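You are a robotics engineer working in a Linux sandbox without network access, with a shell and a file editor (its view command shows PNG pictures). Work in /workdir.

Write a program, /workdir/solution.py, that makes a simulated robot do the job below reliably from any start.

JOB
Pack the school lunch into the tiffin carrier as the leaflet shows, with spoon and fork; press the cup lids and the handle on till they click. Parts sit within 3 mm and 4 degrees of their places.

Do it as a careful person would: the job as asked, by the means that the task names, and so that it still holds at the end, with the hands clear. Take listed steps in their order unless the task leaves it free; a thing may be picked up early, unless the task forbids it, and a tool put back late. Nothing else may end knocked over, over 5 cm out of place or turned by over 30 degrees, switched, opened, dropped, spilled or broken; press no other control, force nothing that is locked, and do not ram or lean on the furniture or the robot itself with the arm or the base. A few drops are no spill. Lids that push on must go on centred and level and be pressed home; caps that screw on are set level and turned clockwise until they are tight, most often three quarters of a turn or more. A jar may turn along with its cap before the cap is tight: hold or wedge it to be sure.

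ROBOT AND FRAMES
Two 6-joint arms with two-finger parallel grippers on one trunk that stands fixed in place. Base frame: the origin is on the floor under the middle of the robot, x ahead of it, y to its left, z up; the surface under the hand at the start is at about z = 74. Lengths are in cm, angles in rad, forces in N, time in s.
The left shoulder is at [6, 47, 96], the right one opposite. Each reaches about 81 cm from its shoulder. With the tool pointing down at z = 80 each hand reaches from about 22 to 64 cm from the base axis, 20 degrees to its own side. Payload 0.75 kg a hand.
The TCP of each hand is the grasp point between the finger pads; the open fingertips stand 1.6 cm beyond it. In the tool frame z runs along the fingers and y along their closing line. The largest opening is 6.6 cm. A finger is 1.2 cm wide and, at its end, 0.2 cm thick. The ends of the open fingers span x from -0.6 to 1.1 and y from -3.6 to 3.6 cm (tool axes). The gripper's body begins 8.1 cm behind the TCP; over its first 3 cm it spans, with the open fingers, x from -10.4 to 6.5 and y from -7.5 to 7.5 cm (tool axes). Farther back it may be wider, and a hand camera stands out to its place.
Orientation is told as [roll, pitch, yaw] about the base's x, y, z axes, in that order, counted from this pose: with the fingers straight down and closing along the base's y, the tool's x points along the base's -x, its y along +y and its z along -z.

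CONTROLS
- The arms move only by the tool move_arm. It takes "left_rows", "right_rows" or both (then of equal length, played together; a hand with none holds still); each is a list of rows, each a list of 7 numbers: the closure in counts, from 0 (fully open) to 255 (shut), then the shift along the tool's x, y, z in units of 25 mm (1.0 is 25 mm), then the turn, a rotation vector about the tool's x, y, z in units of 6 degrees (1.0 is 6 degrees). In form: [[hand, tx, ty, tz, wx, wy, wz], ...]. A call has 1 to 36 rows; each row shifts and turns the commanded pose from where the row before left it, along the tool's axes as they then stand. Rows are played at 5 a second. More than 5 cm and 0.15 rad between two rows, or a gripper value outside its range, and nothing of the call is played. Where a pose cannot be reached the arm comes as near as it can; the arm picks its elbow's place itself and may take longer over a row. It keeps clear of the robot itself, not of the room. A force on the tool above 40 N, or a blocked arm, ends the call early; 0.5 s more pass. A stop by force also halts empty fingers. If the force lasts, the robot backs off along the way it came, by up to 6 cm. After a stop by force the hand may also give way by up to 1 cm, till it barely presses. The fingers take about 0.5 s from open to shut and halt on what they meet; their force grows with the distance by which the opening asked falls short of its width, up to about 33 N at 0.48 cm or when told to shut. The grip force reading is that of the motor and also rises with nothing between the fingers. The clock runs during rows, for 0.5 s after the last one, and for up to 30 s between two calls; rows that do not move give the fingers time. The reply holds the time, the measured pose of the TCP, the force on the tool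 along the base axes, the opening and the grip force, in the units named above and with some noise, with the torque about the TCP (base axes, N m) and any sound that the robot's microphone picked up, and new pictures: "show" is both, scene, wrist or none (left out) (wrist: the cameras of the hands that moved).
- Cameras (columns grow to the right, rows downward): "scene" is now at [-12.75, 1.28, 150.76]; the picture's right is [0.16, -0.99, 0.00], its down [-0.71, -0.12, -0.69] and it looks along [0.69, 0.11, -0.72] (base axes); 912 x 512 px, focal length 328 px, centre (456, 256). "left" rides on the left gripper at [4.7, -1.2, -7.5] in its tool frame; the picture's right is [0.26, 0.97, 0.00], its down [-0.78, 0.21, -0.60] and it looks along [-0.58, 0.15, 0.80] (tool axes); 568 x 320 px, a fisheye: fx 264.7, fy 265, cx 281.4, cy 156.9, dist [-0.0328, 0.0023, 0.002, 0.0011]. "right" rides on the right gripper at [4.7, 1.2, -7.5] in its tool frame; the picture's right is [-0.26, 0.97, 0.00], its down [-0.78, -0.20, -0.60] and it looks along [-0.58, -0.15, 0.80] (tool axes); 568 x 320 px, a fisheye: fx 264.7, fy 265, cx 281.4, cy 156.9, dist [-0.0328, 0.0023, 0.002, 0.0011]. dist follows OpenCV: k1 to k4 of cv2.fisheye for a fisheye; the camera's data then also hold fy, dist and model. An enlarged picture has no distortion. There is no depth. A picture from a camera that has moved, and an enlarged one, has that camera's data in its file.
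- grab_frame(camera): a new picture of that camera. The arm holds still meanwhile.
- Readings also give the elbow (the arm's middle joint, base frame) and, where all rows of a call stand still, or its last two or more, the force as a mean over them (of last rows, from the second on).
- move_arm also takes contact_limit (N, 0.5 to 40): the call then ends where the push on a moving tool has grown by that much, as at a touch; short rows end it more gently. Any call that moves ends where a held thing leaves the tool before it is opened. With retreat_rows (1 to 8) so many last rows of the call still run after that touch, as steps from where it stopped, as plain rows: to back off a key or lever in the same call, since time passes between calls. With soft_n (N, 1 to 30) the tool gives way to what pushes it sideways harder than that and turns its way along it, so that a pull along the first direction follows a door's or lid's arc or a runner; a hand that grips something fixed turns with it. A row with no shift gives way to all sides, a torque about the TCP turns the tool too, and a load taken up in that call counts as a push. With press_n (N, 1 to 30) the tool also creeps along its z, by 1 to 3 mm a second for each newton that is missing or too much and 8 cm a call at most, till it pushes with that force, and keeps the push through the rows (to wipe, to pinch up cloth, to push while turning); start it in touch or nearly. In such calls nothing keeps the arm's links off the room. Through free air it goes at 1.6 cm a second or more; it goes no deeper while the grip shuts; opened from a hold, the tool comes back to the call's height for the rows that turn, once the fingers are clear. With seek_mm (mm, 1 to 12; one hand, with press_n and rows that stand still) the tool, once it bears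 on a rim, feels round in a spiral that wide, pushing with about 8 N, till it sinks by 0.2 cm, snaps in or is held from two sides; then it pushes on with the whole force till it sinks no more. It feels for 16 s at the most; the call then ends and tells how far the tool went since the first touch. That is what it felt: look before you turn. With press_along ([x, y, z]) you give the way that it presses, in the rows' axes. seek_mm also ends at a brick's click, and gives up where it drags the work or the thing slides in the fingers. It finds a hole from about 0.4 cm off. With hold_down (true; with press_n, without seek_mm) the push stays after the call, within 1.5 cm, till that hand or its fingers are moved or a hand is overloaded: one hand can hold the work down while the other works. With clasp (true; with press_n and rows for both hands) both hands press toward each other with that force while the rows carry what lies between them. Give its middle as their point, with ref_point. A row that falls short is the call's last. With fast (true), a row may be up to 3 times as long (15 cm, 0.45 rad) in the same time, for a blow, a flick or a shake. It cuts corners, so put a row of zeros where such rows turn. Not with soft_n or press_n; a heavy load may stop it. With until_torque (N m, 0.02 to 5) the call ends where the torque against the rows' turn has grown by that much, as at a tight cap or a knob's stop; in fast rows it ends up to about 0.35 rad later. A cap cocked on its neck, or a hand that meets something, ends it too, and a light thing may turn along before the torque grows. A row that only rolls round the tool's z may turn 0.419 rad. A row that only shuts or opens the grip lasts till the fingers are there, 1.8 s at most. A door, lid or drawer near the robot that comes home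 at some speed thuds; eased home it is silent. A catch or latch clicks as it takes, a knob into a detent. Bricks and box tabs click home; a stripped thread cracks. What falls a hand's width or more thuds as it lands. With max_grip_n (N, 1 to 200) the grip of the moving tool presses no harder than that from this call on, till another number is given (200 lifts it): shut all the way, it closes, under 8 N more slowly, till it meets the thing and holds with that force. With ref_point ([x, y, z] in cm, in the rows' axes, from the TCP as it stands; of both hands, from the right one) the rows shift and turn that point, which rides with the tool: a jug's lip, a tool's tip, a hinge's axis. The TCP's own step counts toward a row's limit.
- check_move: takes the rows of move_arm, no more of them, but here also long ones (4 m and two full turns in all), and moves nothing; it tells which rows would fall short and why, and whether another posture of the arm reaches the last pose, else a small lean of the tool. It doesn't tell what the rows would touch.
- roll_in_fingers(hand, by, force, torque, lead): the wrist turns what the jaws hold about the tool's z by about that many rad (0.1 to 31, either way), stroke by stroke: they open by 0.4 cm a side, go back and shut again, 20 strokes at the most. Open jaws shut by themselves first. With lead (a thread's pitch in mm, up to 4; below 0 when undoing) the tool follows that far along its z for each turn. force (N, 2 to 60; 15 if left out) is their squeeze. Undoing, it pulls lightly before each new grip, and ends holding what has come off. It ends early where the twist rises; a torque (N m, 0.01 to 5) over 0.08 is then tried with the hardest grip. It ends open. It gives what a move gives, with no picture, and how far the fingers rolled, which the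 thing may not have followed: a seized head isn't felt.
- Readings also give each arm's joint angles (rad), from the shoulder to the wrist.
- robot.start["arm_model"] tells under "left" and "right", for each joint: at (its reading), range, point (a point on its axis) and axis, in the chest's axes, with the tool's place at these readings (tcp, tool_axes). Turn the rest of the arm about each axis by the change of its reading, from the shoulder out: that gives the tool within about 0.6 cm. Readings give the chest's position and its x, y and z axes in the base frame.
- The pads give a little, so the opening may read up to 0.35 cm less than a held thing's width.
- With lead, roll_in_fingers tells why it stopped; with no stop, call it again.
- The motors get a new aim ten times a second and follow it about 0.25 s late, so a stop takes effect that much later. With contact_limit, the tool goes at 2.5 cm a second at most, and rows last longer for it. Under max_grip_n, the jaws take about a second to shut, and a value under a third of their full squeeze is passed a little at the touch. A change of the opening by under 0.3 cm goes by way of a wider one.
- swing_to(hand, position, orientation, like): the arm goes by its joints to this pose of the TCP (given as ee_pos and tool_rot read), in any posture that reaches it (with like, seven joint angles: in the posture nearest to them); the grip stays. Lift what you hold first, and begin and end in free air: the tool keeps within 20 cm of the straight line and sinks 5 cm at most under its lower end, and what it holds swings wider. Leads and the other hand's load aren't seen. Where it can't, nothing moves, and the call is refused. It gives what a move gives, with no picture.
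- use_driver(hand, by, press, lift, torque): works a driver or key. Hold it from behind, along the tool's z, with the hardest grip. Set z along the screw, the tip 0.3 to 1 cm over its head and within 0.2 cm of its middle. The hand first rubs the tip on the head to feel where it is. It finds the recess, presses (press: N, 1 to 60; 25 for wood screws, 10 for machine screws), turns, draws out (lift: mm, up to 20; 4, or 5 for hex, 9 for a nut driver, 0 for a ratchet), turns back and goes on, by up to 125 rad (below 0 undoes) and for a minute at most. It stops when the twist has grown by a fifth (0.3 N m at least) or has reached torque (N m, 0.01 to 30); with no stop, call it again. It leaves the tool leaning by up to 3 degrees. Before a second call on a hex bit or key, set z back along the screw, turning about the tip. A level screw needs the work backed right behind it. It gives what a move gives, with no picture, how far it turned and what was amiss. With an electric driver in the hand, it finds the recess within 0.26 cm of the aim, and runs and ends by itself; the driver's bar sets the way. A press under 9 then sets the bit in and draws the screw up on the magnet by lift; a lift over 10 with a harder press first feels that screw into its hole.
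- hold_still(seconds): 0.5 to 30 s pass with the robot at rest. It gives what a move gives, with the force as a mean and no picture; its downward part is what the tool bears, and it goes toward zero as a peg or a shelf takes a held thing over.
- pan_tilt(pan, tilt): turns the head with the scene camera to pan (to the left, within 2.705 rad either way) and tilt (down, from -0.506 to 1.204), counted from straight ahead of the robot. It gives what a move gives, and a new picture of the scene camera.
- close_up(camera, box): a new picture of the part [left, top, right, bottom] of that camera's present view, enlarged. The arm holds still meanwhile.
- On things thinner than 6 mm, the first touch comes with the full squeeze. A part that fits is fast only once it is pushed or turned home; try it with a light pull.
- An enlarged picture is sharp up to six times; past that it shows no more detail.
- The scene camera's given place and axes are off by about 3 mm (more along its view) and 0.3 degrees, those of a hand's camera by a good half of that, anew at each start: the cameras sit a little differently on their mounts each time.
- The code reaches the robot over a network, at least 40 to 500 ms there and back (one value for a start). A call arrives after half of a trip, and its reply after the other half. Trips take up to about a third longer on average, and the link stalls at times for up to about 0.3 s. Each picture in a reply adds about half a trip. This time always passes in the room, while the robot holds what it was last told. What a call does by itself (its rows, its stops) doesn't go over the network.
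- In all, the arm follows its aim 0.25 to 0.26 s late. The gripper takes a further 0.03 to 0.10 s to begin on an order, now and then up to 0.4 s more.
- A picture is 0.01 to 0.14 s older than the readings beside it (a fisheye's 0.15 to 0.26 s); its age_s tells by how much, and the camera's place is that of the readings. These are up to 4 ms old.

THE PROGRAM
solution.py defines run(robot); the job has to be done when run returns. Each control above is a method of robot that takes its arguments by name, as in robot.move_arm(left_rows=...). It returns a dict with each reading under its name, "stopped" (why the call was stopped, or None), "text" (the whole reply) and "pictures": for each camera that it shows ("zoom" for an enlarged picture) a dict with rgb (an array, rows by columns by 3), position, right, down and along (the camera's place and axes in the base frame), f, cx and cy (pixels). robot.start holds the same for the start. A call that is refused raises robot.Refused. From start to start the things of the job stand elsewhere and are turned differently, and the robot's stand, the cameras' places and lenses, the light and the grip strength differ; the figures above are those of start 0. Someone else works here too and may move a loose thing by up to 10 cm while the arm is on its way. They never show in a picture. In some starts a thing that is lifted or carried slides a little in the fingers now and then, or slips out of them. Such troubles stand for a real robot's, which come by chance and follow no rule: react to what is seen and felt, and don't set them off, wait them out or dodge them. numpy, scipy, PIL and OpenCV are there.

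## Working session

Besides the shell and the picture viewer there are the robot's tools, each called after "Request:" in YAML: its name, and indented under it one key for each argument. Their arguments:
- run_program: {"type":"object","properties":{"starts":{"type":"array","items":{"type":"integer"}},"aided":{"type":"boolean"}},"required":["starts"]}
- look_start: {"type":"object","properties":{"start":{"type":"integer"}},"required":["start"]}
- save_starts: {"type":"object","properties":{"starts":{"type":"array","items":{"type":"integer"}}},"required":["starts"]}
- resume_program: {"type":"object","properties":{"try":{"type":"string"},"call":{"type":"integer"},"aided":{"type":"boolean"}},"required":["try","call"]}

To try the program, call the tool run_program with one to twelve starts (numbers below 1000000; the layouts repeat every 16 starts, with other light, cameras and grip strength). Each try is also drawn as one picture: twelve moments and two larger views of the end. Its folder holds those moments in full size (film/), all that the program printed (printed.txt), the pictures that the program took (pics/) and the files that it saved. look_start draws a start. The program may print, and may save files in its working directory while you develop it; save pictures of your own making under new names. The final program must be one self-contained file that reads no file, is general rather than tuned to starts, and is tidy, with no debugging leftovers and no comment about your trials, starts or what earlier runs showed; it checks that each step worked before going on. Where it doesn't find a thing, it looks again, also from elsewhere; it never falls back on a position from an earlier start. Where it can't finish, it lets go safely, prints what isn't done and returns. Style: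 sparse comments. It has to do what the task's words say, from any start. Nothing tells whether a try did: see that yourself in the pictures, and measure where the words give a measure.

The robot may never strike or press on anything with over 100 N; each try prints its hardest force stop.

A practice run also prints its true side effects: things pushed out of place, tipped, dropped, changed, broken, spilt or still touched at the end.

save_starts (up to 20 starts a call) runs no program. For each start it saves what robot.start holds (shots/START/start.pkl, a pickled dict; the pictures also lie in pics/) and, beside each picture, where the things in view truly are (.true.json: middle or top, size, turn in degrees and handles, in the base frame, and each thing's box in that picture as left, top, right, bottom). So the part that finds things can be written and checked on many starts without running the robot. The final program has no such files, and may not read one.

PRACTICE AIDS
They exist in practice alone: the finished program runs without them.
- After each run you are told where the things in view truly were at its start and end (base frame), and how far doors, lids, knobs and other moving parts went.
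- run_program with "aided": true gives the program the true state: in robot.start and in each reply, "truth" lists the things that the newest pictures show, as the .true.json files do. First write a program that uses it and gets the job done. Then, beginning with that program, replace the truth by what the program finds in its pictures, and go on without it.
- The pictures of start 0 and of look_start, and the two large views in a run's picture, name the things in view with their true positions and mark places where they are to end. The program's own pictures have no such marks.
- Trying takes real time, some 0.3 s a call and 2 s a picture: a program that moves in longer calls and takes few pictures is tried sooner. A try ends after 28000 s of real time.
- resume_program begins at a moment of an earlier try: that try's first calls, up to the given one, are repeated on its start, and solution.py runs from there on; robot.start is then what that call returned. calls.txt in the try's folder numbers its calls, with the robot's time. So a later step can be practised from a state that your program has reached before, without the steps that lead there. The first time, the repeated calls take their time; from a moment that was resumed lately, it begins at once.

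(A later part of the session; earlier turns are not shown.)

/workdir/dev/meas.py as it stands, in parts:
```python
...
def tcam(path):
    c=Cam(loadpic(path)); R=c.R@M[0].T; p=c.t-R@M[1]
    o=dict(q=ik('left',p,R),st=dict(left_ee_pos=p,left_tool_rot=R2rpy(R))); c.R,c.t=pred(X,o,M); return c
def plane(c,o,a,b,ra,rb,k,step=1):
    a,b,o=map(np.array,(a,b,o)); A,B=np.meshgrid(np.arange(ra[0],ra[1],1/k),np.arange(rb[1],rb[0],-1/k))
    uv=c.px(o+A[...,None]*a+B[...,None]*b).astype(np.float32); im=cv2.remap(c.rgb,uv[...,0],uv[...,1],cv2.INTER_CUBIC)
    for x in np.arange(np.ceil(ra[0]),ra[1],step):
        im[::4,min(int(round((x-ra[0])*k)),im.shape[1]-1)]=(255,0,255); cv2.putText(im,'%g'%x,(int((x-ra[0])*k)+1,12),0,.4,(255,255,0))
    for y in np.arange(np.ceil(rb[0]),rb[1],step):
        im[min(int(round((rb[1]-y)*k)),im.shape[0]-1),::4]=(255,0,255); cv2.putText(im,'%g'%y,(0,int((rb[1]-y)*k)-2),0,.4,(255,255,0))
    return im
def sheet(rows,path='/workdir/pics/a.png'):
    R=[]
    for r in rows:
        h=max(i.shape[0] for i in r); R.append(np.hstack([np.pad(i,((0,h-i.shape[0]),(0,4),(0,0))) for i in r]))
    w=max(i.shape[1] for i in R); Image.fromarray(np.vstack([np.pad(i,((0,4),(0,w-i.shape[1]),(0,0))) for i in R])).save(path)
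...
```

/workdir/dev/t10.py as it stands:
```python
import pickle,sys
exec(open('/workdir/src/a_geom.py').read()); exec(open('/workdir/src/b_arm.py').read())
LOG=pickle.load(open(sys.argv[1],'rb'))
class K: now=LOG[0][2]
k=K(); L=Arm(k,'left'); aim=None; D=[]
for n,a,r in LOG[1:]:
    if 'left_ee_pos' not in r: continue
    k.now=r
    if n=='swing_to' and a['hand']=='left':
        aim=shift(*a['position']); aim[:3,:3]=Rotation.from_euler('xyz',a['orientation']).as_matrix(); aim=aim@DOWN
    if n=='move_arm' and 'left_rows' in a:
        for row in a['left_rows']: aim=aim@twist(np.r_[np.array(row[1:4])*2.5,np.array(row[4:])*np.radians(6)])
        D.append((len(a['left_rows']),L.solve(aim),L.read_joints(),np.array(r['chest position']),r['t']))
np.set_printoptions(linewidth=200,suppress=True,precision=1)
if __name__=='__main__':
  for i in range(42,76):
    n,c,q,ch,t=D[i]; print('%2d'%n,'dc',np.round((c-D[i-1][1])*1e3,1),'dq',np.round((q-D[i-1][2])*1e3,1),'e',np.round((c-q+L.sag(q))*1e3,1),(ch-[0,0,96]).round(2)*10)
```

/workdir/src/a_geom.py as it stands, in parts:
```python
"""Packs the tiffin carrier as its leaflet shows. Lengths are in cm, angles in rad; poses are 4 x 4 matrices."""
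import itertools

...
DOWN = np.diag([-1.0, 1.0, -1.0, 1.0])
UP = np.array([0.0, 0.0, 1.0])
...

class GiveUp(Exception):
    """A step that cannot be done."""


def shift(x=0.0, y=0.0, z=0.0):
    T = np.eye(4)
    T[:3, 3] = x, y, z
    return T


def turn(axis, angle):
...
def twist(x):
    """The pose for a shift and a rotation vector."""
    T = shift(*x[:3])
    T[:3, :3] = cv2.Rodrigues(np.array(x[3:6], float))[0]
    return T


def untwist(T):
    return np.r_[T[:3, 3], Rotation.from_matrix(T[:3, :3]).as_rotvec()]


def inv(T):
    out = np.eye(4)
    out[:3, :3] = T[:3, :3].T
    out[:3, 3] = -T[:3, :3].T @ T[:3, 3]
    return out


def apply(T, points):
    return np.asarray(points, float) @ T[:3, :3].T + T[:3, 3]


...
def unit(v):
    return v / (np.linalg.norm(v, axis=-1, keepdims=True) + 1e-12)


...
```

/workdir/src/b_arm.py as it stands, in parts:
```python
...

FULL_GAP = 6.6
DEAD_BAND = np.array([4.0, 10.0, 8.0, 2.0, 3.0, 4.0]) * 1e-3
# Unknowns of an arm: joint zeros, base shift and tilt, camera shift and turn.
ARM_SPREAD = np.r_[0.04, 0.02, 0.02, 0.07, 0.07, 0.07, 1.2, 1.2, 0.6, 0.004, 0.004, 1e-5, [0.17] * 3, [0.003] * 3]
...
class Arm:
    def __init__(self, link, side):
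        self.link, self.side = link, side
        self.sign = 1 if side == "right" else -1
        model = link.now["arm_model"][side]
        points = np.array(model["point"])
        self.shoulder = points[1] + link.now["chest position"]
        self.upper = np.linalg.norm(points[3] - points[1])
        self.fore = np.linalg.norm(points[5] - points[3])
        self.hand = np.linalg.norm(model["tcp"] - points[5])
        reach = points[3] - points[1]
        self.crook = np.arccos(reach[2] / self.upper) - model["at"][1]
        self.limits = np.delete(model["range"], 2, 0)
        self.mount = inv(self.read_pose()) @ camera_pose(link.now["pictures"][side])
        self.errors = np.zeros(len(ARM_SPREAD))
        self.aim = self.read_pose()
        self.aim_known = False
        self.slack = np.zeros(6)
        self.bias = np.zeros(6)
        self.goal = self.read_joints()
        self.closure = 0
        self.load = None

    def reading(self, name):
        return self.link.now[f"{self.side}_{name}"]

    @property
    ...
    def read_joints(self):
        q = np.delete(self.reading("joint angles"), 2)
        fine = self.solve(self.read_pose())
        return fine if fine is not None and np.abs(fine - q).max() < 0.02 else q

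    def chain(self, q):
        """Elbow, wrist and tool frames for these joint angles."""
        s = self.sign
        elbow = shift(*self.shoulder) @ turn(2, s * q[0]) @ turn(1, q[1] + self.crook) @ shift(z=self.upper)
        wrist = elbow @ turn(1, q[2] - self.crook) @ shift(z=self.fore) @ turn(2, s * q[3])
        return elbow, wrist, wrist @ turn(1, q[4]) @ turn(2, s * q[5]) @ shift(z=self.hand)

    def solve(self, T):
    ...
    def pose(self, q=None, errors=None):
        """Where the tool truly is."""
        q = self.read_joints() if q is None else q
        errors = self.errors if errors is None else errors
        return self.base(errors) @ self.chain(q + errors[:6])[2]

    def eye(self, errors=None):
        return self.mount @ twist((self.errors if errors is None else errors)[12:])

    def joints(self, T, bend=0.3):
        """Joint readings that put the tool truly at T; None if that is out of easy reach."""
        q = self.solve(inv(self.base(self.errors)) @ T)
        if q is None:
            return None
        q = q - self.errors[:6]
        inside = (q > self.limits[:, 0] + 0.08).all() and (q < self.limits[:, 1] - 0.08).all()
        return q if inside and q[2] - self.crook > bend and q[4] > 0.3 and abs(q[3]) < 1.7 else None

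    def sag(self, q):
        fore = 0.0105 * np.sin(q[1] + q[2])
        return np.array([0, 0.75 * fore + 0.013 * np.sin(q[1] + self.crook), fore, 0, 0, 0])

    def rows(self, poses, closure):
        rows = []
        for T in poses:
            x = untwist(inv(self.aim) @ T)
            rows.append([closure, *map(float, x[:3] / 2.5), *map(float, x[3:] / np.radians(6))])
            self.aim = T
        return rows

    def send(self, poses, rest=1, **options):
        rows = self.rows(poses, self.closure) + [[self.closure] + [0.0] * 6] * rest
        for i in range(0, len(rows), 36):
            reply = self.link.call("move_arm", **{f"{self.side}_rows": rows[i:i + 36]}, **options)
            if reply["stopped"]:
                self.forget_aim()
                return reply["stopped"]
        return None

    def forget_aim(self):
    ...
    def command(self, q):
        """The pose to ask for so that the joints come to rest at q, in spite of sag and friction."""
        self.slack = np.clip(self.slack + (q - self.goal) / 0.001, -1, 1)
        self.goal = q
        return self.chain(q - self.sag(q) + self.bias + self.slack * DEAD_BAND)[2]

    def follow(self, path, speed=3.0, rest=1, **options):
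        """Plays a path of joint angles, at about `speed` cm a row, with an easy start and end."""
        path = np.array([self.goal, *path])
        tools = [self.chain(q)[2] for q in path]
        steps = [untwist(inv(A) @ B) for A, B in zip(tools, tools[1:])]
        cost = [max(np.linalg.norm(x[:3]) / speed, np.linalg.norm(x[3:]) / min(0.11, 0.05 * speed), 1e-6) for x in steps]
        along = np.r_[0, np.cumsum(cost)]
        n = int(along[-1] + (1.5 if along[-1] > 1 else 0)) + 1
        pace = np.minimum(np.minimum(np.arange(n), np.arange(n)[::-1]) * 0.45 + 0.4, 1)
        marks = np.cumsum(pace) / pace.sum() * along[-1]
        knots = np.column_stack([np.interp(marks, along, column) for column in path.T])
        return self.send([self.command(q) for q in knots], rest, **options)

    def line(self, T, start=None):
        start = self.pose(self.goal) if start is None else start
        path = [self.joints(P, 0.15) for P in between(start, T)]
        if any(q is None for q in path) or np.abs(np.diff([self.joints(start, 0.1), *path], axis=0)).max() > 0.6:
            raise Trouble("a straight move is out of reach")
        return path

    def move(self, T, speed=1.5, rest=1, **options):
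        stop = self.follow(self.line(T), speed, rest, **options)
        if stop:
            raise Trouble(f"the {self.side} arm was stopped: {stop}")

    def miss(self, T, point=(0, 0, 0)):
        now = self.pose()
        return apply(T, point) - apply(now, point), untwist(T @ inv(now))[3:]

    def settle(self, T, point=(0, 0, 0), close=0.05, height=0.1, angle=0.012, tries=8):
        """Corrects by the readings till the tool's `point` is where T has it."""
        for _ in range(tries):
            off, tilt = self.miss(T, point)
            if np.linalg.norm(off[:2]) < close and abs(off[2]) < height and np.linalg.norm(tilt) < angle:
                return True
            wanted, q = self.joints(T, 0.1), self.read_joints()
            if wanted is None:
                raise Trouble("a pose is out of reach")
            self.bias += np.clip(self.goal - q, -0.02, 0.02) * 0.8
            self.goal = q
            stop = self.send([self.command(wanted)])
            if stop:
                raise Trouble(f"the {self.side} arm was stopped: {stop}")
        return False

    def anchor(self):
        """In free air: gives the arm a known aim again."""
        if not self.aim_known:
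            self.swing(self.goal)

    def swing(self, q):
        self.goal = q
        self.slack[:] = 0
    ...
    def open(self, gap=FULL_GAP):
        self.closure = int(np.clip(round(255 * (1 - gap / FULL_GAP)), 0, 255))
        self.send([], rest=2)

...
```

```bash
cd /workdir && cat > dev/t12.py <<'EOF'
import sys; sys.argv=['','runs/009_start2/log.pkl']
__name__='x'; exec(open('dev/t10.py').read())
for a,b in ((30,44),(45,59),(60,70),(105,119)):
  for i in range(a,b):
    n,c,q,ch,t=D[i]; print('%2d'%n,'dc',np.round((c-D[i-1][1])*1e3,1)[[1,2,4]],'dq',np.round((q-D[i-1][2])*1e3,1)[[1,2,4]],'e',np.round((c-q+L.sag(q))*1e3,1),((L.chain(q)[2]-L.chain(c)[2])[:3,3]*10).round(1),t)
  print()
EOF
python3 dev/t12.py
```

```text
 2 dc [  -9.1 -153.   162. ] dq [   3.6 -145.6  158. ] e [  1.  -10.   10.8  -0.5  -4.5   3. ] [  1.1  -0.1 -11.4] 37.7
 3 dc [  1.9  97.1 -99. ] dq [  -2.3   97.3 -100.9] e [ 1.4 -5.8 10.5  0.2 -2.6  1.4] [ 0.7  0.4 -9.6] 39.0
 2 dc [ 0.1  0.9 -1. ] dq [-0.3  1.4 -1.1] e [ 1.3 -5.5 10.   0.2 -2.4  1.3] [ 0.6  0.5 -9.6] 40.1
 2 dc [ 0.1  0.9 -1. ] dq [ 1.2 -1.2  2. ] e [ 1.3 -6.6 12.1  0.  -5.3  1.3] [ 0.5  0.5 -9.5] 41.1
 2 dc [ 0.1  0.9 -1. ] dq [-0.8  1.9 -1.1] e [ 1.3 -5.8 11.1  0.  -5.2  1.3] [ 0.2  0.6 -9.4] 42.2
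 2 dc [ 0.1  0.9 -1. ] dq [ 0.   0.6 -0.6] e [ 1.3 -5.7 11.4  0.  -5.5  1.3] [ 0.2  0.6 -9.3] 43.3
 2 dc [ 0.1  0.9 -1. ] dq [-0.9  5.4 -2.5] e [ 1.7 -4.8  6.9 -0.2 -4.   1.7] [ -0.4   1.  -10.2] 44.3
 2 dc [ 0.1  0.9 -1. ] dq [-0.1  0.5 -0.4] e [ 1.9 -4.6  7.2 -0.2 -4.5  1.9] [ -0.4   1.1 -10. ] 45.4
 2 dc [ 0.1  0.9 -1. ] dq [-0.3  1.4 -1.1] e [ 1.8 -4.2  6.7 -0.2 -4.4  1.8] [ -0.5   1.1 -10. ] 46.5
 2 dc [ 0.1  0.9 -1. ] dq [ 0.4  3.  -3.4] e [ 1.6 -4.6  4.6 -0.2 -1.9  1.6] [ -0.5   1.  -10.8] 47.5
 2 dc [ 0.1  0.9 -1. ] dq [-0.3  0.8 -0.5] e [ 1.5 -4.2  4.6 -0.2 -2.3  1.5] [ -0.6   1.  -10.6] 48.6
 2 dc [ 0.1  0.9 -1. ] dq [0. 0. 0.] e [ 1.5 -4.1  5.5 -0.2 -3.3  1.5] [ -0.6   1.  -10.3] 49.7
 2 dc [ 0.1  0.9 -1. ] dq [-0.2  0.2 -0.1] e [ 1.7 -3.9  6.2 -0.2 -4.2  1.7] [ -0.6   1.1 -10. ] 50.8
 2 dc [ 0.1  0.9 -1. ] dq [-0.6  4.2 -5.6] e [ 0.8 -3.2  2.8  0.   0.5  0.8] [ -0.6   0.7 -10.7] 51.8

 2 dc [  -9.1 -153.   162. ] dq [   3.4 -140.4  156.2] e [ 0.4 -8.5 -6.4  0.5  2.9  0.4] [ -0.7   0.6 -15.8] 54.0
 3 dc [  1.9  97.1 -99. ] dq [ -2.   86.7 -92.9] e [ 1.5 -4.6  3.9 -0.5 -3.2  1.6] [ -0.8   1.  -11. ] 55.2
 2 dc [ 0.3  3.  -3.2] dq [-0.7  3.4 -2.7] e [ 1.1 -3.7  3.5 -0.5 -3.7  1.1] [ -1.2   1.  -10.7] 56.3
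 2 dc [ 0.3  2.9 -3.2] dq [-0.3  0.8 -2.5] e [ 1.  -3.2  5.7 -0.2 -4.4  1.1] [-0.9  0.9 -9.8] 57.4
 2 dc [ 0.3  2.9 -3.2] dq [ 0.8  2.5 -3.3] e [ 0.9 -3.7  6.1 -0.2 -4.4  0.9] [-0.8  0.8 -9.9] 58.5
 2 dc [ 0.3  2.9 -3.2] dq [-0.3  0.5 -2.1] e [ 0.9 -3.1  8.5  0.  -5.4  0.9] [-0.5  0.7 -8.9] 59.6
 2 dc [ 0.3  2.9 -3.2] dq [-0.6  6.7 -6. ] e [ 1.3 -2.1  4.7  0.  -2.6  1.3] [-0.7  1.  -9.6] 60.6
 2 dc [ 0.3  2.9 -3.2] dq [ 0.3 -0.5  0.2] e [ 1.4 -2.2  8.1  0.  -5.9  1.4] [-0.7  1.  -8.6] 61.7
 2 dc [ 0.3  2.8 -3.2] dq [-0.8  1.6 -3.8] e [ 1.1 -1.   9.3  0.4 -5.3  1.1] [-0.4  0.8 -7.7] 62.8
 2 dc [ 0.3  2.8 -3.2] dq [ 1.7 -2.  -1.7] e [ 0.6 -2.4 14.1  0.6 -6.7  0.6] [ 0.3  0.3 -6.9] 63.9
 2 dc [ 0.3  2.8 -3.2] dq [-0.5  2.4 -3.9] e [ 0.5 -1.5 14.5  0.9 -6.   0.4] [ 0.5  0.2 -6.4] 64.9
 2 dc [ 0.4  2.8 -3.2] dq [-1.2  6.8 -5.7] e [ 0.5 -0.  10.5  0.9 -3.5  0.5] [ 0.   0.5 -6.9] 66.0
 2 dc [ 0.4  2.8 -3.1] dq [-0.5  8.4 -5. ] e [ 1.   0.8  4.8  0.5 -1.6  0.9] [-0.8  1.  -8.2] 67.1
 2 dc [ 0.4  2.8 -3.1] dq [ 0.8 -1.   0.1] e [ 1.   0.3  8.6  0.5 -4.9  0.9] [-0.6  0.9 -7.3] 68.2

 2 dc [  -9.1 -153.   162. ] dq [   2.8 -129.6  145.9] e [ -0.1  -7.4 -17.    0.5  12.4  -0.1] [ -1.    0.5 -18.5] 70.3
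 3 dc [  1.9  97.1 -99. ] dq [ -2.2  75.  -83. ] e [ 0.8 -3.4  5.1 -0.2 -3.6  0.9] [ -0.8   0.7 -10.1] 71.6
 2 dc [ 0.8  8.8 -9.6] dq [-0.4  4.3 -8.9] e [ 0.9 -2.2  9.6  0.4 -4.3  0.9] [-0.1  0.6 -8.2] 72.7
 2 dc [ 0.9  8.6 -9.5] dq [ 1.8  7.3 -9.1] e [ 0.2 -3.1 10.9  0.4 -4.8  0.2] [-0.1  0.2 -8.2] 73.7
 2 dc [ 1.   8.5 -9.5] dq [-0.8  6.5 -9.8] e [ 0.4 -1.3 12.8  0.9 -4.5  0.3] [ 0.4  0.2 -6.8] 74.8
 2 dc [ 1.1  8.4 -9.4] dq [ 0.5 11.3 -7.8] e [ 0.6 -0.7  9.9  0.4 -6.1  1.6] [-0.6  0.7 -7.4] 75.8
 2 dc [ 1.2  8.2 -9.4] dq [ -1.2   9.6 -12.4] e [ 0.4  1.7  8.4  0.9 -3.2  0.3] [-0.5  0.6 -6.7] 76.9
 2 dc [ 1.3  8.1 -9.4] dq [  0.5  10.6 -11.1] e [ 0.4  2.4  5.9  0.9 -1.4  0.3] [-0.7  0.7 -7.1] 78.0
 2 dc [ 1.4  7.9 -9.3] dq [-0.8  6.6 -7.8] e [-0.2  4.6  7.3  1.1 -2.9 -0.3] [-0.9  0.6 -5.7] 79.0
 2 dc [ 1.5  7.8 -9.3] dq [ -0.7  13.5 -12.8] e [0.4 6.7 1.5 1.1 0.6 0.2] [-1.5  1.1 -6.4] 80.1

 2 dc [  -9.1 -153.   162. ] dq [   3.7 -138.9  158.3] e [ 0.1 -9.5 -1.5  0.2 -3.   0.1] [ -0.9   0.5 -14.8] 138.5
 3 dc [  1.9  97.1 -99. ] dq [ -3.2  82.5 -95.5] e [ 0.6 -4.5 13.1  0.2 -6.5  0.6] [ 0.3  0.2 -8.2] 139.7
 5 dc [ 0.3  3.  -3.2] dq [ 1.1  1.7 -2.8] e [ 0.6 -5.3 14.4  0.2 -7.   0.6] [ 0.4  0.2 -8.2] 141.4
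 5 dc [ 0.3  2.9 -3.2] dq [-0.2  5.3 -3.1] e [ 0.7 -4.9 12.   0.  -7.1  0.7] [-0.1  0.4 -8.7] 143.2
 5 dc [ 0.3  2.9 -3.2] dq [-0.6  3.9 -5.3] e [ 0.7 -4.  11.   0.2 -4.9  0.7] [ 0.1  0.4 -8.6] 144.9
 5 dc [ 0.3  2.9 -3.2] dq [-0.6  3.  -2.4] e [ 1.2 -3.1 10.9  0.2 -5.8  1.2] [-0.   0.7 -8.2] 146.6
 5 dc [ 0.3  2.9 -3.2] dq [-0.   6.1 -4. ] e [ 1.3 -2.8  7.8  0.  -4.9  1.3] [-0.5  0.9 -9. ] 148.2
 5 dc [ 0.3  2.9 -3.2] dq [ 0.   0.3 -0.3] e [ 1.3 -2.5 10.3  0.  -7.8  1.3] [-0.6  0.9 -8.1] 149.9
 5 dc [ 0.3  2.8 -3.2] dq [-0.9  2.  -5.1] e [ 1.1 -1.3 11.1  0.5 -5.8  1.1] [-0.1  0.7 -7.3] 151.6
 5 dc [ 0.3  2.8 -3.2] dq [ 0.8  2.1 -2.9] e [ 1.  -1.8 11.8  0.5 -6.1  1. ] [-0.   0.6 -7.3] 153.2
 5 dc [ 0.3  2.8 -3.2] dq [-0.7  5.5 -6.7] e [ 1.  -0.7  9.2  0.7 -2.5  0.9] [ 0.1  0.6 -7.6] 154.9
 5 dc [ 0.4  2.8 -3.2] dq [0.8 1.1 0.1] e [ 0.6 -1.2 10.9  0.5 -5.7  0.6] [-0.3  0.6 -7.3] 156.6
 5 dc [ 0.4  2.8 -3.1] dq [-0.9  4.  -6.1] e [ 1.2  0.1  9.7  0.9 -2.7  1.1] [ 0.1  0.8 -7.1] 158.3
 5 dc [ 0.4  2.8 -3.1] dq [ 0.9 -0.4  1.5] e [ 1.2 -0.4 12.8  0.6 -7.4  1.1] [-0.1  0.8 -6.4] 159.9
```

```bash
cd /workdir && cat > dev/t13.py <<'EOF'
import pickle,sys
exec(open('/workdir/src/a_geom.py').read()); exec(open('/workdir/src/b_arm.py').read())
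np.set_printoptions(linewidth=200,suppress=True,precision=2)
def tq(L,q):
    el,wr,T=L.chain(q); s=L.sign; side=el[:3,1]; pitch=(wr@turn(1,q[4]))[:3,1]
    axes=np.array([UP*s,side,side,wr[:3,2]*s,pitch,T[:3,2]*s]); org=np.array([L.shoulder,L.shoulder,el[:3,3],wr[:3,3],wr[:3,3],wr[:3,3]])
    out=np.zeros(6)
    for m,c,n in ((.8,L.shoulder*.32+el[:3,3]*.68,2),(.75,el[:3,3]*.35+wr[:3,3]*.65,3),(1.0,apply(T,[-.7,0,-10]),6)):
        out[:n]+=(np.cross(c-org,[0,0,-.0981*m])*axes).sum(1)[:n]
    return out
for runs in (['005_start2','007_start2','008_start2','009_start2'],['005_start6']):
  A=[]
  for run in runs:
    LOG=pickle.load(open(f'runs/{run}/log.pkl','rb'))
    class K: now=LOG[0][2]
    k=K(); L=Arm(k,'left'); aim=None; prev=None
    for n,a,r in LOG[1:]:
        if 'left_ee_pos' not in r: continue
        k.now=r
        if n=='swing_to' and a['hand']=='left':
            aim=shift(*a['position']); aim[:3,:3]=Rotation.from_euler('xyz',a['orientation']).as_matrix(); aim=aim@DOWN; prev=None
        if n=='move_arm' and 'left_rows' in a and aim is not None:
            C=[L.solve(aim)]
            for row in a['left_rows']: aim=aim@twist(np.r_[np.array(row[1:4])*2.5,np.array(row[4:])*np.radians(6)]); C.append(L.solve(aim))
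            if any(c is None for c in C) or len(C)<5 or any(a['left_rows'][-1][1:]): continue
            q=L.read_joints(); d=C[-1]-C[max(-len(C),-6)]
            if abs(C[-1]-q).max()<.08: A.append((C[-1]-q,tq(L,q),d))
  E,Tq,Dd=map(np.array,zip(*A))
  for j in range(6):
    m=abs(Dd[:,j])>.025; s=np.sign(Dd[m,j]); X=np.c_[s,Tq[m,j],s*abs(Tq[m,j]),s*0+1]
    for cols in ([0,1],[0,1,2,3]):
        x=np.linalg.lstsq(X[:,cols],E[m,j]*1e3,rcond=None)[0]; print(j,m.sum(),x,'rms',(X[:,cols]@x-E[m,j]*1e3).std().round(2),'tq',Tq[m,j].min().round(2),Tq[m,j].max().round(2),end='   ')
    print()
EOF
python3 dev/t13.py
```

```text
Traceback (most recent call last):
  File "/workdir/dev/t13.py", line 14, in <module>
    LOG=pickle.load(open(f'runs/{run}/log.pkl','rb'))
                    ~~~~^^^^^^^^^^^^^^^^^^^^^^^^^^^^
FileNotFoundError: [Errno 2] No such file or directory: 'runs/007_start2/log.pkl'
```

```bash
cd /workdir && sed -i "s/'007_start2',//" dev/t13.py && python3 dev/t13.py
```

```text
0 47 [4.96 0.  ] rms 3.22 tq 0.0 0.0   0 47 [ 4.97  0.    0.   -0.84] rms 3.22 tq 0.0 0.0   
1 46 [10.49 -2.07] rms 3.92 tq 3.73 9.81   1 46 [ 5.43 -2.21  0.77  0.12] rms 3.84 tq 3.73 9.81   
2 79 [ 9.34 -2.19] rms 5.65 tq 4.23 4.86   2 79 [ 33.46   9.9   -5.31 -54.46] rms 5.37 tq 4.23 4.86   
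3 25 [ 3.06 -2.69] rms 2.67 tq -0.23 0.31   3 25 [  1.43 -17.1   -0.91   2.55] rms 2.36 tq -0.23 0.31   
4 70 [ 2.49 -9.35] rms 4.27 tq -0.03 0.64   4 70 [  4.43 -14.11 -10.84   0.19] rms 4.1 tq -0.03 0.64   
5 69 [ 4.96 51.84] rms 4.51 tq -0.07 0.07   5 69 [ 4.31 40.08 97.84 -2.77] rms 4.1 tq -0.07 0.07   
0 25 [4.28 0.  ] rms 2.7 tq 0.0 0.0   0 25 [ 4.28  0.    0.   -0.11] rms 2.7 tq 0.0 0.0   
1 24 [ 9.8  -1.94] rms 2.77 tq 3.73 9.76   1 24 [-2.   -1.94  1.65 -2.43] rms 2.36 tq 3.73 9.76   
2 31 [ 7.68 -2.52] rms 5.33 tq 4.23 4.86   2 31 [-18.83   6.75   5.9  -41.72] rms 4.91 tq 4.23 4.86   
3 8 [  1.17 -36.07] rms 4.01 tq -0.15 0.31   3 8 [ -0.2  -47.66  -4.06   2.85] rms 3.84 tq -0.15 0.31   
4 23 [ 1.55 -9.02] rms 4.28 tq -0.03 0.65   4 23 [ 0.44 -8.1   4.84  0.57] rms 4.21 tq -0.03 0.65   
5 32 [  5.5  -11.47] rms 6.37 tq -0.04 0.03   5 32 [  5.23  68.85 -38.8   -2.73] rms 6.34 tq -0.04 0.03   
```

```bash
cd /workdir/dev && cat > t14.py <<'EOF'
from meas import *
fs=sorted(glob.glob('/workdir/runs/005_start2/pics/*_zoom.png'))[12:]
C=[tcam(f) for f in fs]
def best(P,n=2):
    s=[]
    for c in C:
        u=c.px(np.array(P)); ok=(u>40).all() and u[0]<528 and u[1]<330
        s.append(np.linalg.norm(c.t-P)+(0 if ok else 1e3))
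    return [C[i] for i in np.argsort(s)[:n]]
ex,ey=[1,0,0],[0,1,0]
r1=[plane(c,[38.2,-11.7,78.2],ex,ey,(-8,8),(-5,5),25) for c in best([38,-11,78],2)]+[plane(c,[59.3,-10.5,76.8],ex,ey,(-7,7),(-5,5),25) for c in best([59,-10,76],2)]
r2=[plane(c,[35,45,74.9],ex,ey,(-11,11),(-13,13),17,2) for c in best([35,45,75],2)]+[plane(c,[33,5,75.3],ex,ey,(-8,8),(-13,13),17,2) for c in best([33,5,75],3)]
c=tcam('/workdir/runs/007_start2/pics/046_zoom.png'); d=np.array([59.3,-10.5,0])-c.t*[1,1,0]; d/=np.linalg.norm(d)
r3=[plane(c,[59.3,-10.5,74],np.cross(d,[0,0,1]),[0,0,1],(-7,7),(-2,4),40)]
c=tcam('/workdir/runs/007_start2/pics/034_zoom.png'); d=np.array([55.1,38.8,0])-c.t*[1,1,0]; d/=np.linalg.norm(d)
r3+=[plane(c,[55.1,38.8,74],np.cross(d,[0,0,1]),[0,0,1],(-7,7),(-3,7),40)]
sheet([r1,r2,r3])
EOF
python3 t14.py
```

```text
(no output)
```

View /workdir/pics/a.png

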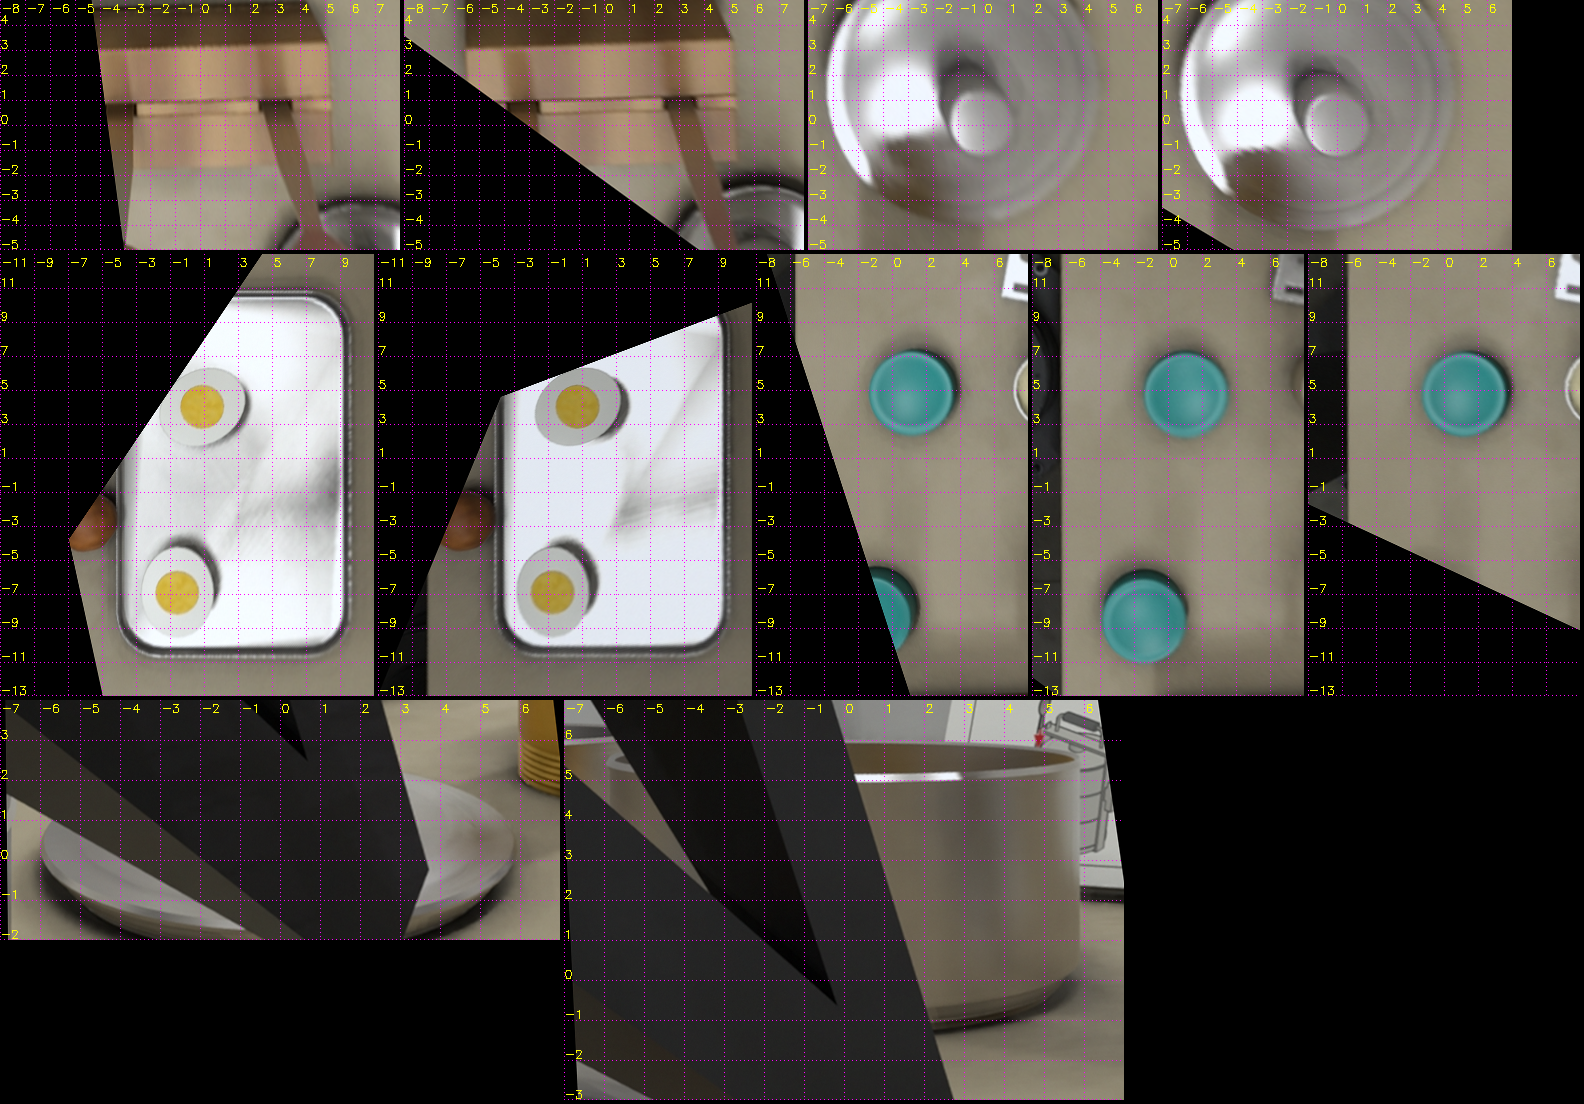

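```bash
cd /workdir
cat > src/b_shapes.py <<'EOF'


# ---------------------------------------------------------------- shapes

TIP = 1.6
FULL_GAP = 6.6
POST = 6.25
POCKET = 7.6
# How a thing's inside differs from its outside in Lab colour; zeros stand for any difference.
ANY, DARK, RED = (0, 0, 0), (-1, 0, 0), (0, 1, 0)
TEAL, BROWN, YELLOW = (0, -1.2, -0.6), (-0.2, 1.4, 0.2), (0, 0, 1)


def box(x0, x1, y0, y1, z0, z1):
    return np.array(list(itertools.product((x0, x1), (y0, y1), (z0, z1))), float)


def ring(r, z, n=16, wide=None):
    a = (np.arange(n) + 0.5) * 2 * np.pi / n
    return np.column_stack([r * np.cos(a), (wide or r) * np.sin(a), np.full(n, float(z))])


def segment(a, b, step):
    n = max(2, int(np.linalg.norm(np.subtract(b, a)) / step))
    return np.linspace(a, b, 2 * n + 1)[1::2]


class Solid:
    """Convex pieces, each given by its corners."""

    def __init__(self, pieces):
        faces = [np.unique(ConvexHull(piece).equations.round(4), axis=0) for piece in pieces]
        most = max(map(len, faces))
        self.planes = np.array([np.resize(f, (most, 4)) for f in faces], np.float32)
        self.corners = np.vstack(pieces)

    def heights(self, points):
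        return self.planes[..., :3] @ np.asarray(points, np.float32).T + self.planes[..., 3:]

    def distance(self, points):
        return self.heights(points).max(1).min(0)

    def hides(self, points, eye, grown):
        a, b = self.heights([eye]) - grown, self.heights(points) - grown
        cross = a / np.where(np.abs(a - b) < 1e-6, 1e-6, a - b)
        enter = np.where(a > 0, np.where(b < 0, cross, 2), 0).max(1)
        leave = np.where((a <= 0) & (b > 0), cross, 1).min(1)
        return (enter < leave).any(0)


class Shape:
    """A part: convex pieces, dots on its surface, and the edges and round skins that show in pictures."""

    def __init__(self, radius, height, turns, width=0.0):
        self.radius, self.height, self.turns, self.width = radius, height, turns, width
        self.pieces = []
        self.dots = np.zeros((0, 3))
        self.edges = np.zeros((0, 12))
        self.skins = np.zeros((0, 9))

    def fill(self, corners, dots):
        self.pieces.append(corners)
        self.dots = np.vstack([self.dots, dots])

    def edge(self, points, along, out, tone):
        self.edges = np.vstack([self.edges, np.hstack(np.broadcast_arrays(points, unit(along), out, tone))])

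    def skin(self, points, normals, tone):
        self.skins = np.vstack([self.skins, np.hstack(np.broadcast_arrays(points, unit(normals), tone))])

    def circle(self, r, z, tone=ANY, wide=None):
        points = ring(r, z, int(24 + 10 * r), wide)
        self.edge(points, np.roll(points, -1, 0) - np.roll(points, 1, 0), points * [1, 1, 0], tone)

    def line(self, *corners, step=0.4):
        for a, b in zip(corners, corners[1:]):
            self.edge(segment(a, b, step), np.subtract(b, a), UP, ANY)

    def oblong(self, x0, x1, y0, y1, z, step=0.25):
        self.line((x0, y0, z), (x1, y0, z), (x1, y1, z), (x0, y1, z), (x0, y0, z), step=step)

    def block(self, *bounds, marked=(), step=0.5):
        corners = box(*bounds)
        pairs = [(a, b) for a, b in itertools.combinations(corners, 2) if (a != b).sum() == 1]
        self.fill(corners, np.vstack([corners] + [segment(a, b, 0.6) for a, b in pairs]))
        for a, b in pairs:
            if np.argmax(a != b) in marked:
                self.line(a, b, step=step)

    def drum(self, r, z0, z1, tone=None, at=np.eye(4)):
        levels = np.linspace(z0, z1, int((z1 - z0) / 1.2) + 2)
        dots = [ring(r, z, int(8 + r * (18 if z == z1 else 7))) for z in levels] + [ring(r / 2, z1, 12)]
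        self.fill(apply(at, np.vstack([ring(r, z0), ring(r, z1)])), apply(at, np.vstack(dots)))
        if tone:
            points = np.vstack([ring(r, z, 90) for z in segment(z0 + 0.15, z1 - 0.15, 0.35)])
            self.skin(apply(at, points), points * [1, 1, 0] @ at[:3, :3].T, tone)

    def ball(self, size, z, tone):
        def sphere(n):
            height, angle = np.linspace(-1, 1, 2 * n + 1)[1::2], np.arange(n) * 2.39996
            across = np.sqrt(1 - height ** 2)
            return np.column_stack([across * np.cos(angle), across * np.sin(angle), height])
        self.fill(sphere(20) * size + UP * z, sphere(90) * size + UP * z)
        self.skin(sphere(1500) * size + UP * z, sphere(1500) / size, tone)

    def wall(self, r, z0, z1):
        self.drum(r, z0, z1)
        self.pieces.pop()
        self.dots = self.dots[:-12]
        rim = ring(r, 0)
        for pair in zip(rim, np.roll(rim, 1, 0)):
            self.pieces.append(np.array([p * k + UP * z for p in pair for k in (0.992, 1) for z in (z0, z1)]))

    def finish(self):
        self.solid = Solid(self.pieces)
        self.corners = self.solid.corners[ConvexHull(self.solid.corners).vertices]
        return self


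def tin_shape(turns, floor):
    tin = Shape(5.85, 5.6, turns, 0.15)
    tin.wall(5.85, 0.5, 5.6)
    tin.drum(5.6, 0, floor)
    tin.circle(5.85, 5.6)
    tin.circle(5.7, 5.6)
    return tin


def cup_shape():
    cup = Shape(2.2, 3.1, 0, 4.4)
    cup.wall(2.2, 0, 3.1)
    cup.drum(2.1, 0, 2.6)
    cup.circle(2.2, 3.1)
    cup.circle(2.08, 3.1)
    return cup


def cutlery_shape(width):
    piece = Shape(1.4, 13.0, 2, width)
    piece.block(-0.125, 0.125, -0.55, 0.55, 0, 8.8, marked=(2,), step=0.3)
    return piece


def make_shapes():
    frame = Shape(8.2, 19.7, 2)
    frame.wall(5.85, 0, 0.9)
    frame.circle(5.85, 0.9)
    frame.circle(5.55, 0.9)
    for side in (-1, 1):
        u, p = side * POST, side * POCKET
        frame.block(u - 0.15, u + 0.15, -0.9, 0.9, 0, 18.2, marked=(2,), step=0.8)
        frame.block(u - 0.15, u + 0.15, -0.475, 0.475, 18.2, 19.7, marked=(2,), step=0.25)
        frame.block(p - 0.55, p + 0.55, -0.95, 0.95, 8.3, 13.5, marked=(2,), step=0.6)
        frame.oblong(p - 0.55, p + 0.55, -0.95, 0.95, 13.5)
        frame.oblong(p - 0.25, p + 0.25, -0.69, 0.69, 13.5)

    divided = tin_shape(4, 0.2)
    divided.block(-5.6, 5.6, -0.06, 0.06, 0.2, 2.6)
    divided.block(-0.06, 0.06, -5.6, 5.6, 0.2, 2.6)
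    for side in (-0.06, 0.06):
        divided.line((-5.5, side, 2.6), (5.5, side, 2.6))
        divided.line((side, -5.5, 2.6), (side, 5.5, 2.6))

    lid = Shape(5.85, 2.8, 0, 2.6)
    lid.drum(5.85, 0, 0.8)
    lid.drum(3.0, 0.8, 1.3)
    lid.drum(1.3, 1.3, 2.8)
    lid.circle(5.85, 0.7)
    lid.circle(1.28, 2.8)

    egg = Shape(2.55, 1.9, 2, 4.6)
    egg.fill(np.vstack([ring(2.55, 1.9, 12, 2.05), ring(1.3, 0.2, 12, 1.05)]),
             np.vstack([ring(2.55, 1.9, 50, 2.05), ring(2.1, 0.9, 20, 1.7), ring(1.2, 1.9, 8)]))
    egg.circle(2.55, 1.9, wide=2.05)
    egg.circle(1.27, 1.92, YELLOW)

    fritter = Shape(1.75, 2.9, 0, 3.5)
    fritter.ball(np.array([1.75, 1.75, 1.45]), 1.45, BROWN)

    cap = Shape(2.5, 1.3, 0, 5.0)
    cap.drum(2.5, 0, 1.3, TEAL)
    cap.circle(2.5, 0, TEAL)
    cap.circle(2.48, 1.25, TEAL)

    handle = Shape(7.0, 4.8, 2, 1.6)
    handle.block(-6.9, 6.9, -1.3, 1.3, 0, 0.4)
    handle.oblong(-6.9, 6.9, -1.3, 1.3, 0.4, step=0.35)
    handle.drum(0.8, -3.3, 3.3, DARK, shift(z=4.0) @ turn(1, np.pi / 2))
    for side in (-1, 1):
        handle.oblong(side * POST - 0.275, side * POST + 0.275, -0.64, 0.64, 0.4, step=0.15)
        handle.block(side * 4.4 - 0.25, side * 4.4 + 0.25, -0.25, 0.25, 0.4, 4.1)

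    spoon = cutlery_shape(0.5)
    spoon.ball(np.array([0.25, 1.4, 2.1]), 10.9, ANY)

    fork = cutlery_shape(0.25)
    fork.block(-0.125, 0.125, -1.1, 1.1, 9.6, 13.0, marked=(2,), step=0.3)

    stand = Shape(6.0, 3.6, 2)
    stand.block(-2.35, 2.35, -5.5, 5.5, 0, 3.6, marked=(0, 1))

    tray = Shape(12.0, 0.9, 2)
    for side in (-1, 1):
        tray.block(-9.3, 9.3, side * 6.8 - 0.2, side * 6.8 + 0.2, 0, 0.9, marked=(0,))
        tray.block(side * 10.55 - 0.2, side * 10.55 + 0.2, -5.5, 5.5, 0, 0.9, marked=(1,))

    shapes = {"frame": frame, "noodle tin": tin_shape(0, 3.1), "plain tin": tin_shape(0, 0.2), "divided tin": divided,
              "lid": lid, "egg": egg, "fritter": fritter, "stew cup": cup_shape(), "sauce cup": cup_shape(), "cup lid": cap,
              "handle": handle, "spoon": spoon, "fork": fork, "stand": stand, "tray": tray}
    return {kind: shape.finish() for kind, shape in shapes.items()}


SHAPES = make_shapes()


@functools.lru_cache(None)
def hand_solid(sign, gap):
    """The two fingers, then the gripper's body, cameras and wrist, in the tool frame."""
    finger = np.vstack([box(-0.35, 0.9, 0, 0.2, TIP, TIP), box(-2.5, 2.55, 0.35, 2.7, -3.7, -3.7),
                        box(-3.0, 3.0, 0.45, 2.8, -5.1, -5.1), box(-2.2, 2.2, 0.45, 2.8, -7.4, -7.4)]) + [0, gap / 2, 0]
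    depth_camera = np.vstack([box(-11.2, -7.0, -2.4, 2.4, -9.4, -9.4), box(-11.3, -5.8, -2.4, 2.4, -11.5, -11.5),
                              box(-10.5, -5.8, -2.4, 2.4, -13.4, -13.4)])
    return Solid([finger, finger * [1, -1, 1], box(-2.2, 2.2, -7.5, 7.5, -10.0, -7.3), box(-3.7, 3.1, -4.0, 4.0, -10.2, -8.0),
                  box(3.0, 6.5, sign * 1.2 - 1, sign * 1.2 + 1, -9.3, -7.0), depth_camera,
                  box(-7.0, 2.0, -2.3, 2.3, -13.6, -10.0), box(-3.0, 3.0, -2.8, 2.8, -22.0, -13.6)])


class Thing:
    def __init__(self, kind, pose):
        self.kind, self.pose = kind, pose
        self.shape = SHAPES[kind]
        self.packed = False

    def dots(self):
        return apply(self.pose, self.shape.dots)
EOF
git init -q . 2>/dev/null; rm -rf .git; mv src/b_arm.py src/c_arm.py; sed -i 's/^import itertools/import functools\nimport itertools/' src/a_geom.py; python3 - <<'EOF'
import re
s=open('/workdir/src/c_arm.py').read()
s=s.replace('FULL_GAP = 6.6\nDEAD_BAND = np.array([4.0, 10.0, 8.0, 2.0, 3.0, 4.0]) * 1e-3\n','DEAD_BAND = np.array([5.0, 10.5, 8.0, 2.0, 2.0, 4.5]) * 1e-3\nGIVE = np.array([6.0, 2.05, 2.3, 10.0, 9.3, 10.0]) * 1e-5\nSTICK = np.array([1.3, 2.0, 3.0, 1.0, 1.0, 1.5]) * 1e-3\n')
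s=s.replace("q[4] > 0.3 and abs(q[3]) < 1.7","0.2 < q[4] < 2.05 and abs(q[3]) < 1.9")
a=s.index('    def sag(self, q):'); b=s.index('    def rows(self')
s=s[:a]+'''    def levers(self, q, point=(0, 0, 0)):
        """How each joint moves and turns a point of the tool (6 x 6), and the arm's frames."""
        elbow, wrist, tool = frames = self.chain(q)
        pitch = wrist[:3, 1]
        axes = np.array([UP * self.sign, elbow[:3, 1], elbow[:3, 1], wrist[:3, 2] * self.sign, pitch, tool[:3, 2] * self.sign])
        arms = apply(tool, point) - [self.shoulder, self.shoulder, elbow[:3, 3], *[wrist[:3, 3]] * 3]
        return np.vstack([np.cross(axes, arms).T, axes.T]), frames

    def sag(self, q):
        """How far the joints give way under the arm's weight, its load and the push that it is to give."""
        moves, (elbow, wrist, _) = self.levers(q, (-0.7, 0, -10))
        upper, fore = np.hypot(*(elbow[:2, 3] - self.shoulder[:2])), np.hypot(*(wrist[:2, 3] - elbow[:2, 3]))
        torque = -9.8 * moves[2] + [0, 12.7 * upper * np.sign(q[1] + self.crook) + 4.8 * fore, 4.8 * fore, 0, 0, 0]
        if self.push:
            torque += self.push * self.levers(q, self.push_point)[0][2]
        return GIVE * torque

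'''+s[b:]
s=s.replace("        self.load = None\n","        self.load = None\n        self.grip = None\n        self.push = 0.0\n        self.push_point = (0, 0, TIP)\n")
a=s.index('    def follow(self'); b=s.index('    def line(self')
s=s[:a]+'''    def follow(self, path, speed=3.0, rest=1, **options):
        """Plays a path of joint angles, at about `speed` cm a row, with an easy start and end."""
        path = np.array([self.goal, *path])
        tools = [self.chain(q)[2] for q in path]
        steps = np.array([untwist(inv(A) @ B) for A, B in zip(tools, tools[1:])])
        cost = np.max([np.linalg.norm(steps[:, :3], axis=1) / speed,
                       np.linalg.norm(steps[:, 3:], axis=1) / np.minimum(0.11, 0.05 * speed),
                       np.abs(np.diff(path, axis=0)).max(1) / 0.15], axis=0)
        along = np.r_[0, np.cumsum(cost + 1e-6)]
        n = int(along[-1] + (1.5 if along[-1] > 1 else 0)) + 1
        pace = np.minimum(np.minimum(np.arange(n), np.arange(n)[::-1]) * 0.45 + 0.4, 1)
        marks = np.cumsum(pace) / pace.sum() * along[-1]
        knots = np.column_stack([np.interp(marks, along, column) for column in path.T])
        self.send([self.command(q) for q in knots], rest, **options)

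'''+s[b:]
s=s.replace('''                return reply["stopped"]
        return None
''','''                raise Stopped(f"the {self.side} arm was stopped: {reply['stopped']}")
''')
a=s.index('    def move(self'); b=s.index('    def anchor(self')
s=s[:a]+'''    def move(self, T, speed=1.5, rest=1, **options):
        self.follow(self.line(T), speed, rest, **options)

    def miss(self, T, point=(0, 0, 0)):
        now = self.pose()
        return np.r_[apply(T, point) - apply(now, point), untwist(T @ inv(now))[3:]]

    def settle(self, T, point=(0, 0, 0), close=0.05, height=0.15, lean=0.015, yaw=0.012, tries=7):
        """Corrects by the readings till the tool's `point` is where T has it; joints that stick are moved only at need."""
        room = np.array([close, close, height, lean, lean, yaw])
        for attempt in range(tries + 1):
            miss = self.miss(T, point) / room
            if max(np.hypot(*miss[:2]), *np.abs(miss[2:])) < 1:
                return True
            if attempt == tries:
                return False
            q = self.read_joints()
            moves = self.levers(q + self.errors[:6], point)[0] / room[:, None]
            choices = []
            for used in itertools.product((False, True), repeat=6):
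                part = moves * used
                step = np.linalg.solve(part.T @ part + np.eye(6), part.T @ miss)
                cost = np.sum((miss - part @ step) ** 2) + np.sum((part * STICK) ** 2)
                choices.append((cost + (0 if any(used) else 1e9), used, step))
            _, used, step = min(choices, key=lambda choice: choice[0])
            way = np.where(used, np.sign(step), self.slack)
            self.bias += np.clip(self.goal - q, -0.015, 0.015) * np.where(way == self.slack, 1, 0.5)
            self.bias -= np.where(way == self.slack, 0, self.bias * 0.3)
            self.slack, self.goal = way, q + step
            self.send([self.command(self.goal)])

'''+s[b:]
open('/workdir/src/c_arm.py','w').write(s)
g=open('/workdir/src/a_geom.py').read()
g=g.replace('''class GiveUp''','''class Stopped(Trouble):
    """A move that the robot ended early."""


class GiveUp''')
open('/workdir/src/a_geom.py','w').write(g)
EOF
```

```text
(no output)
```

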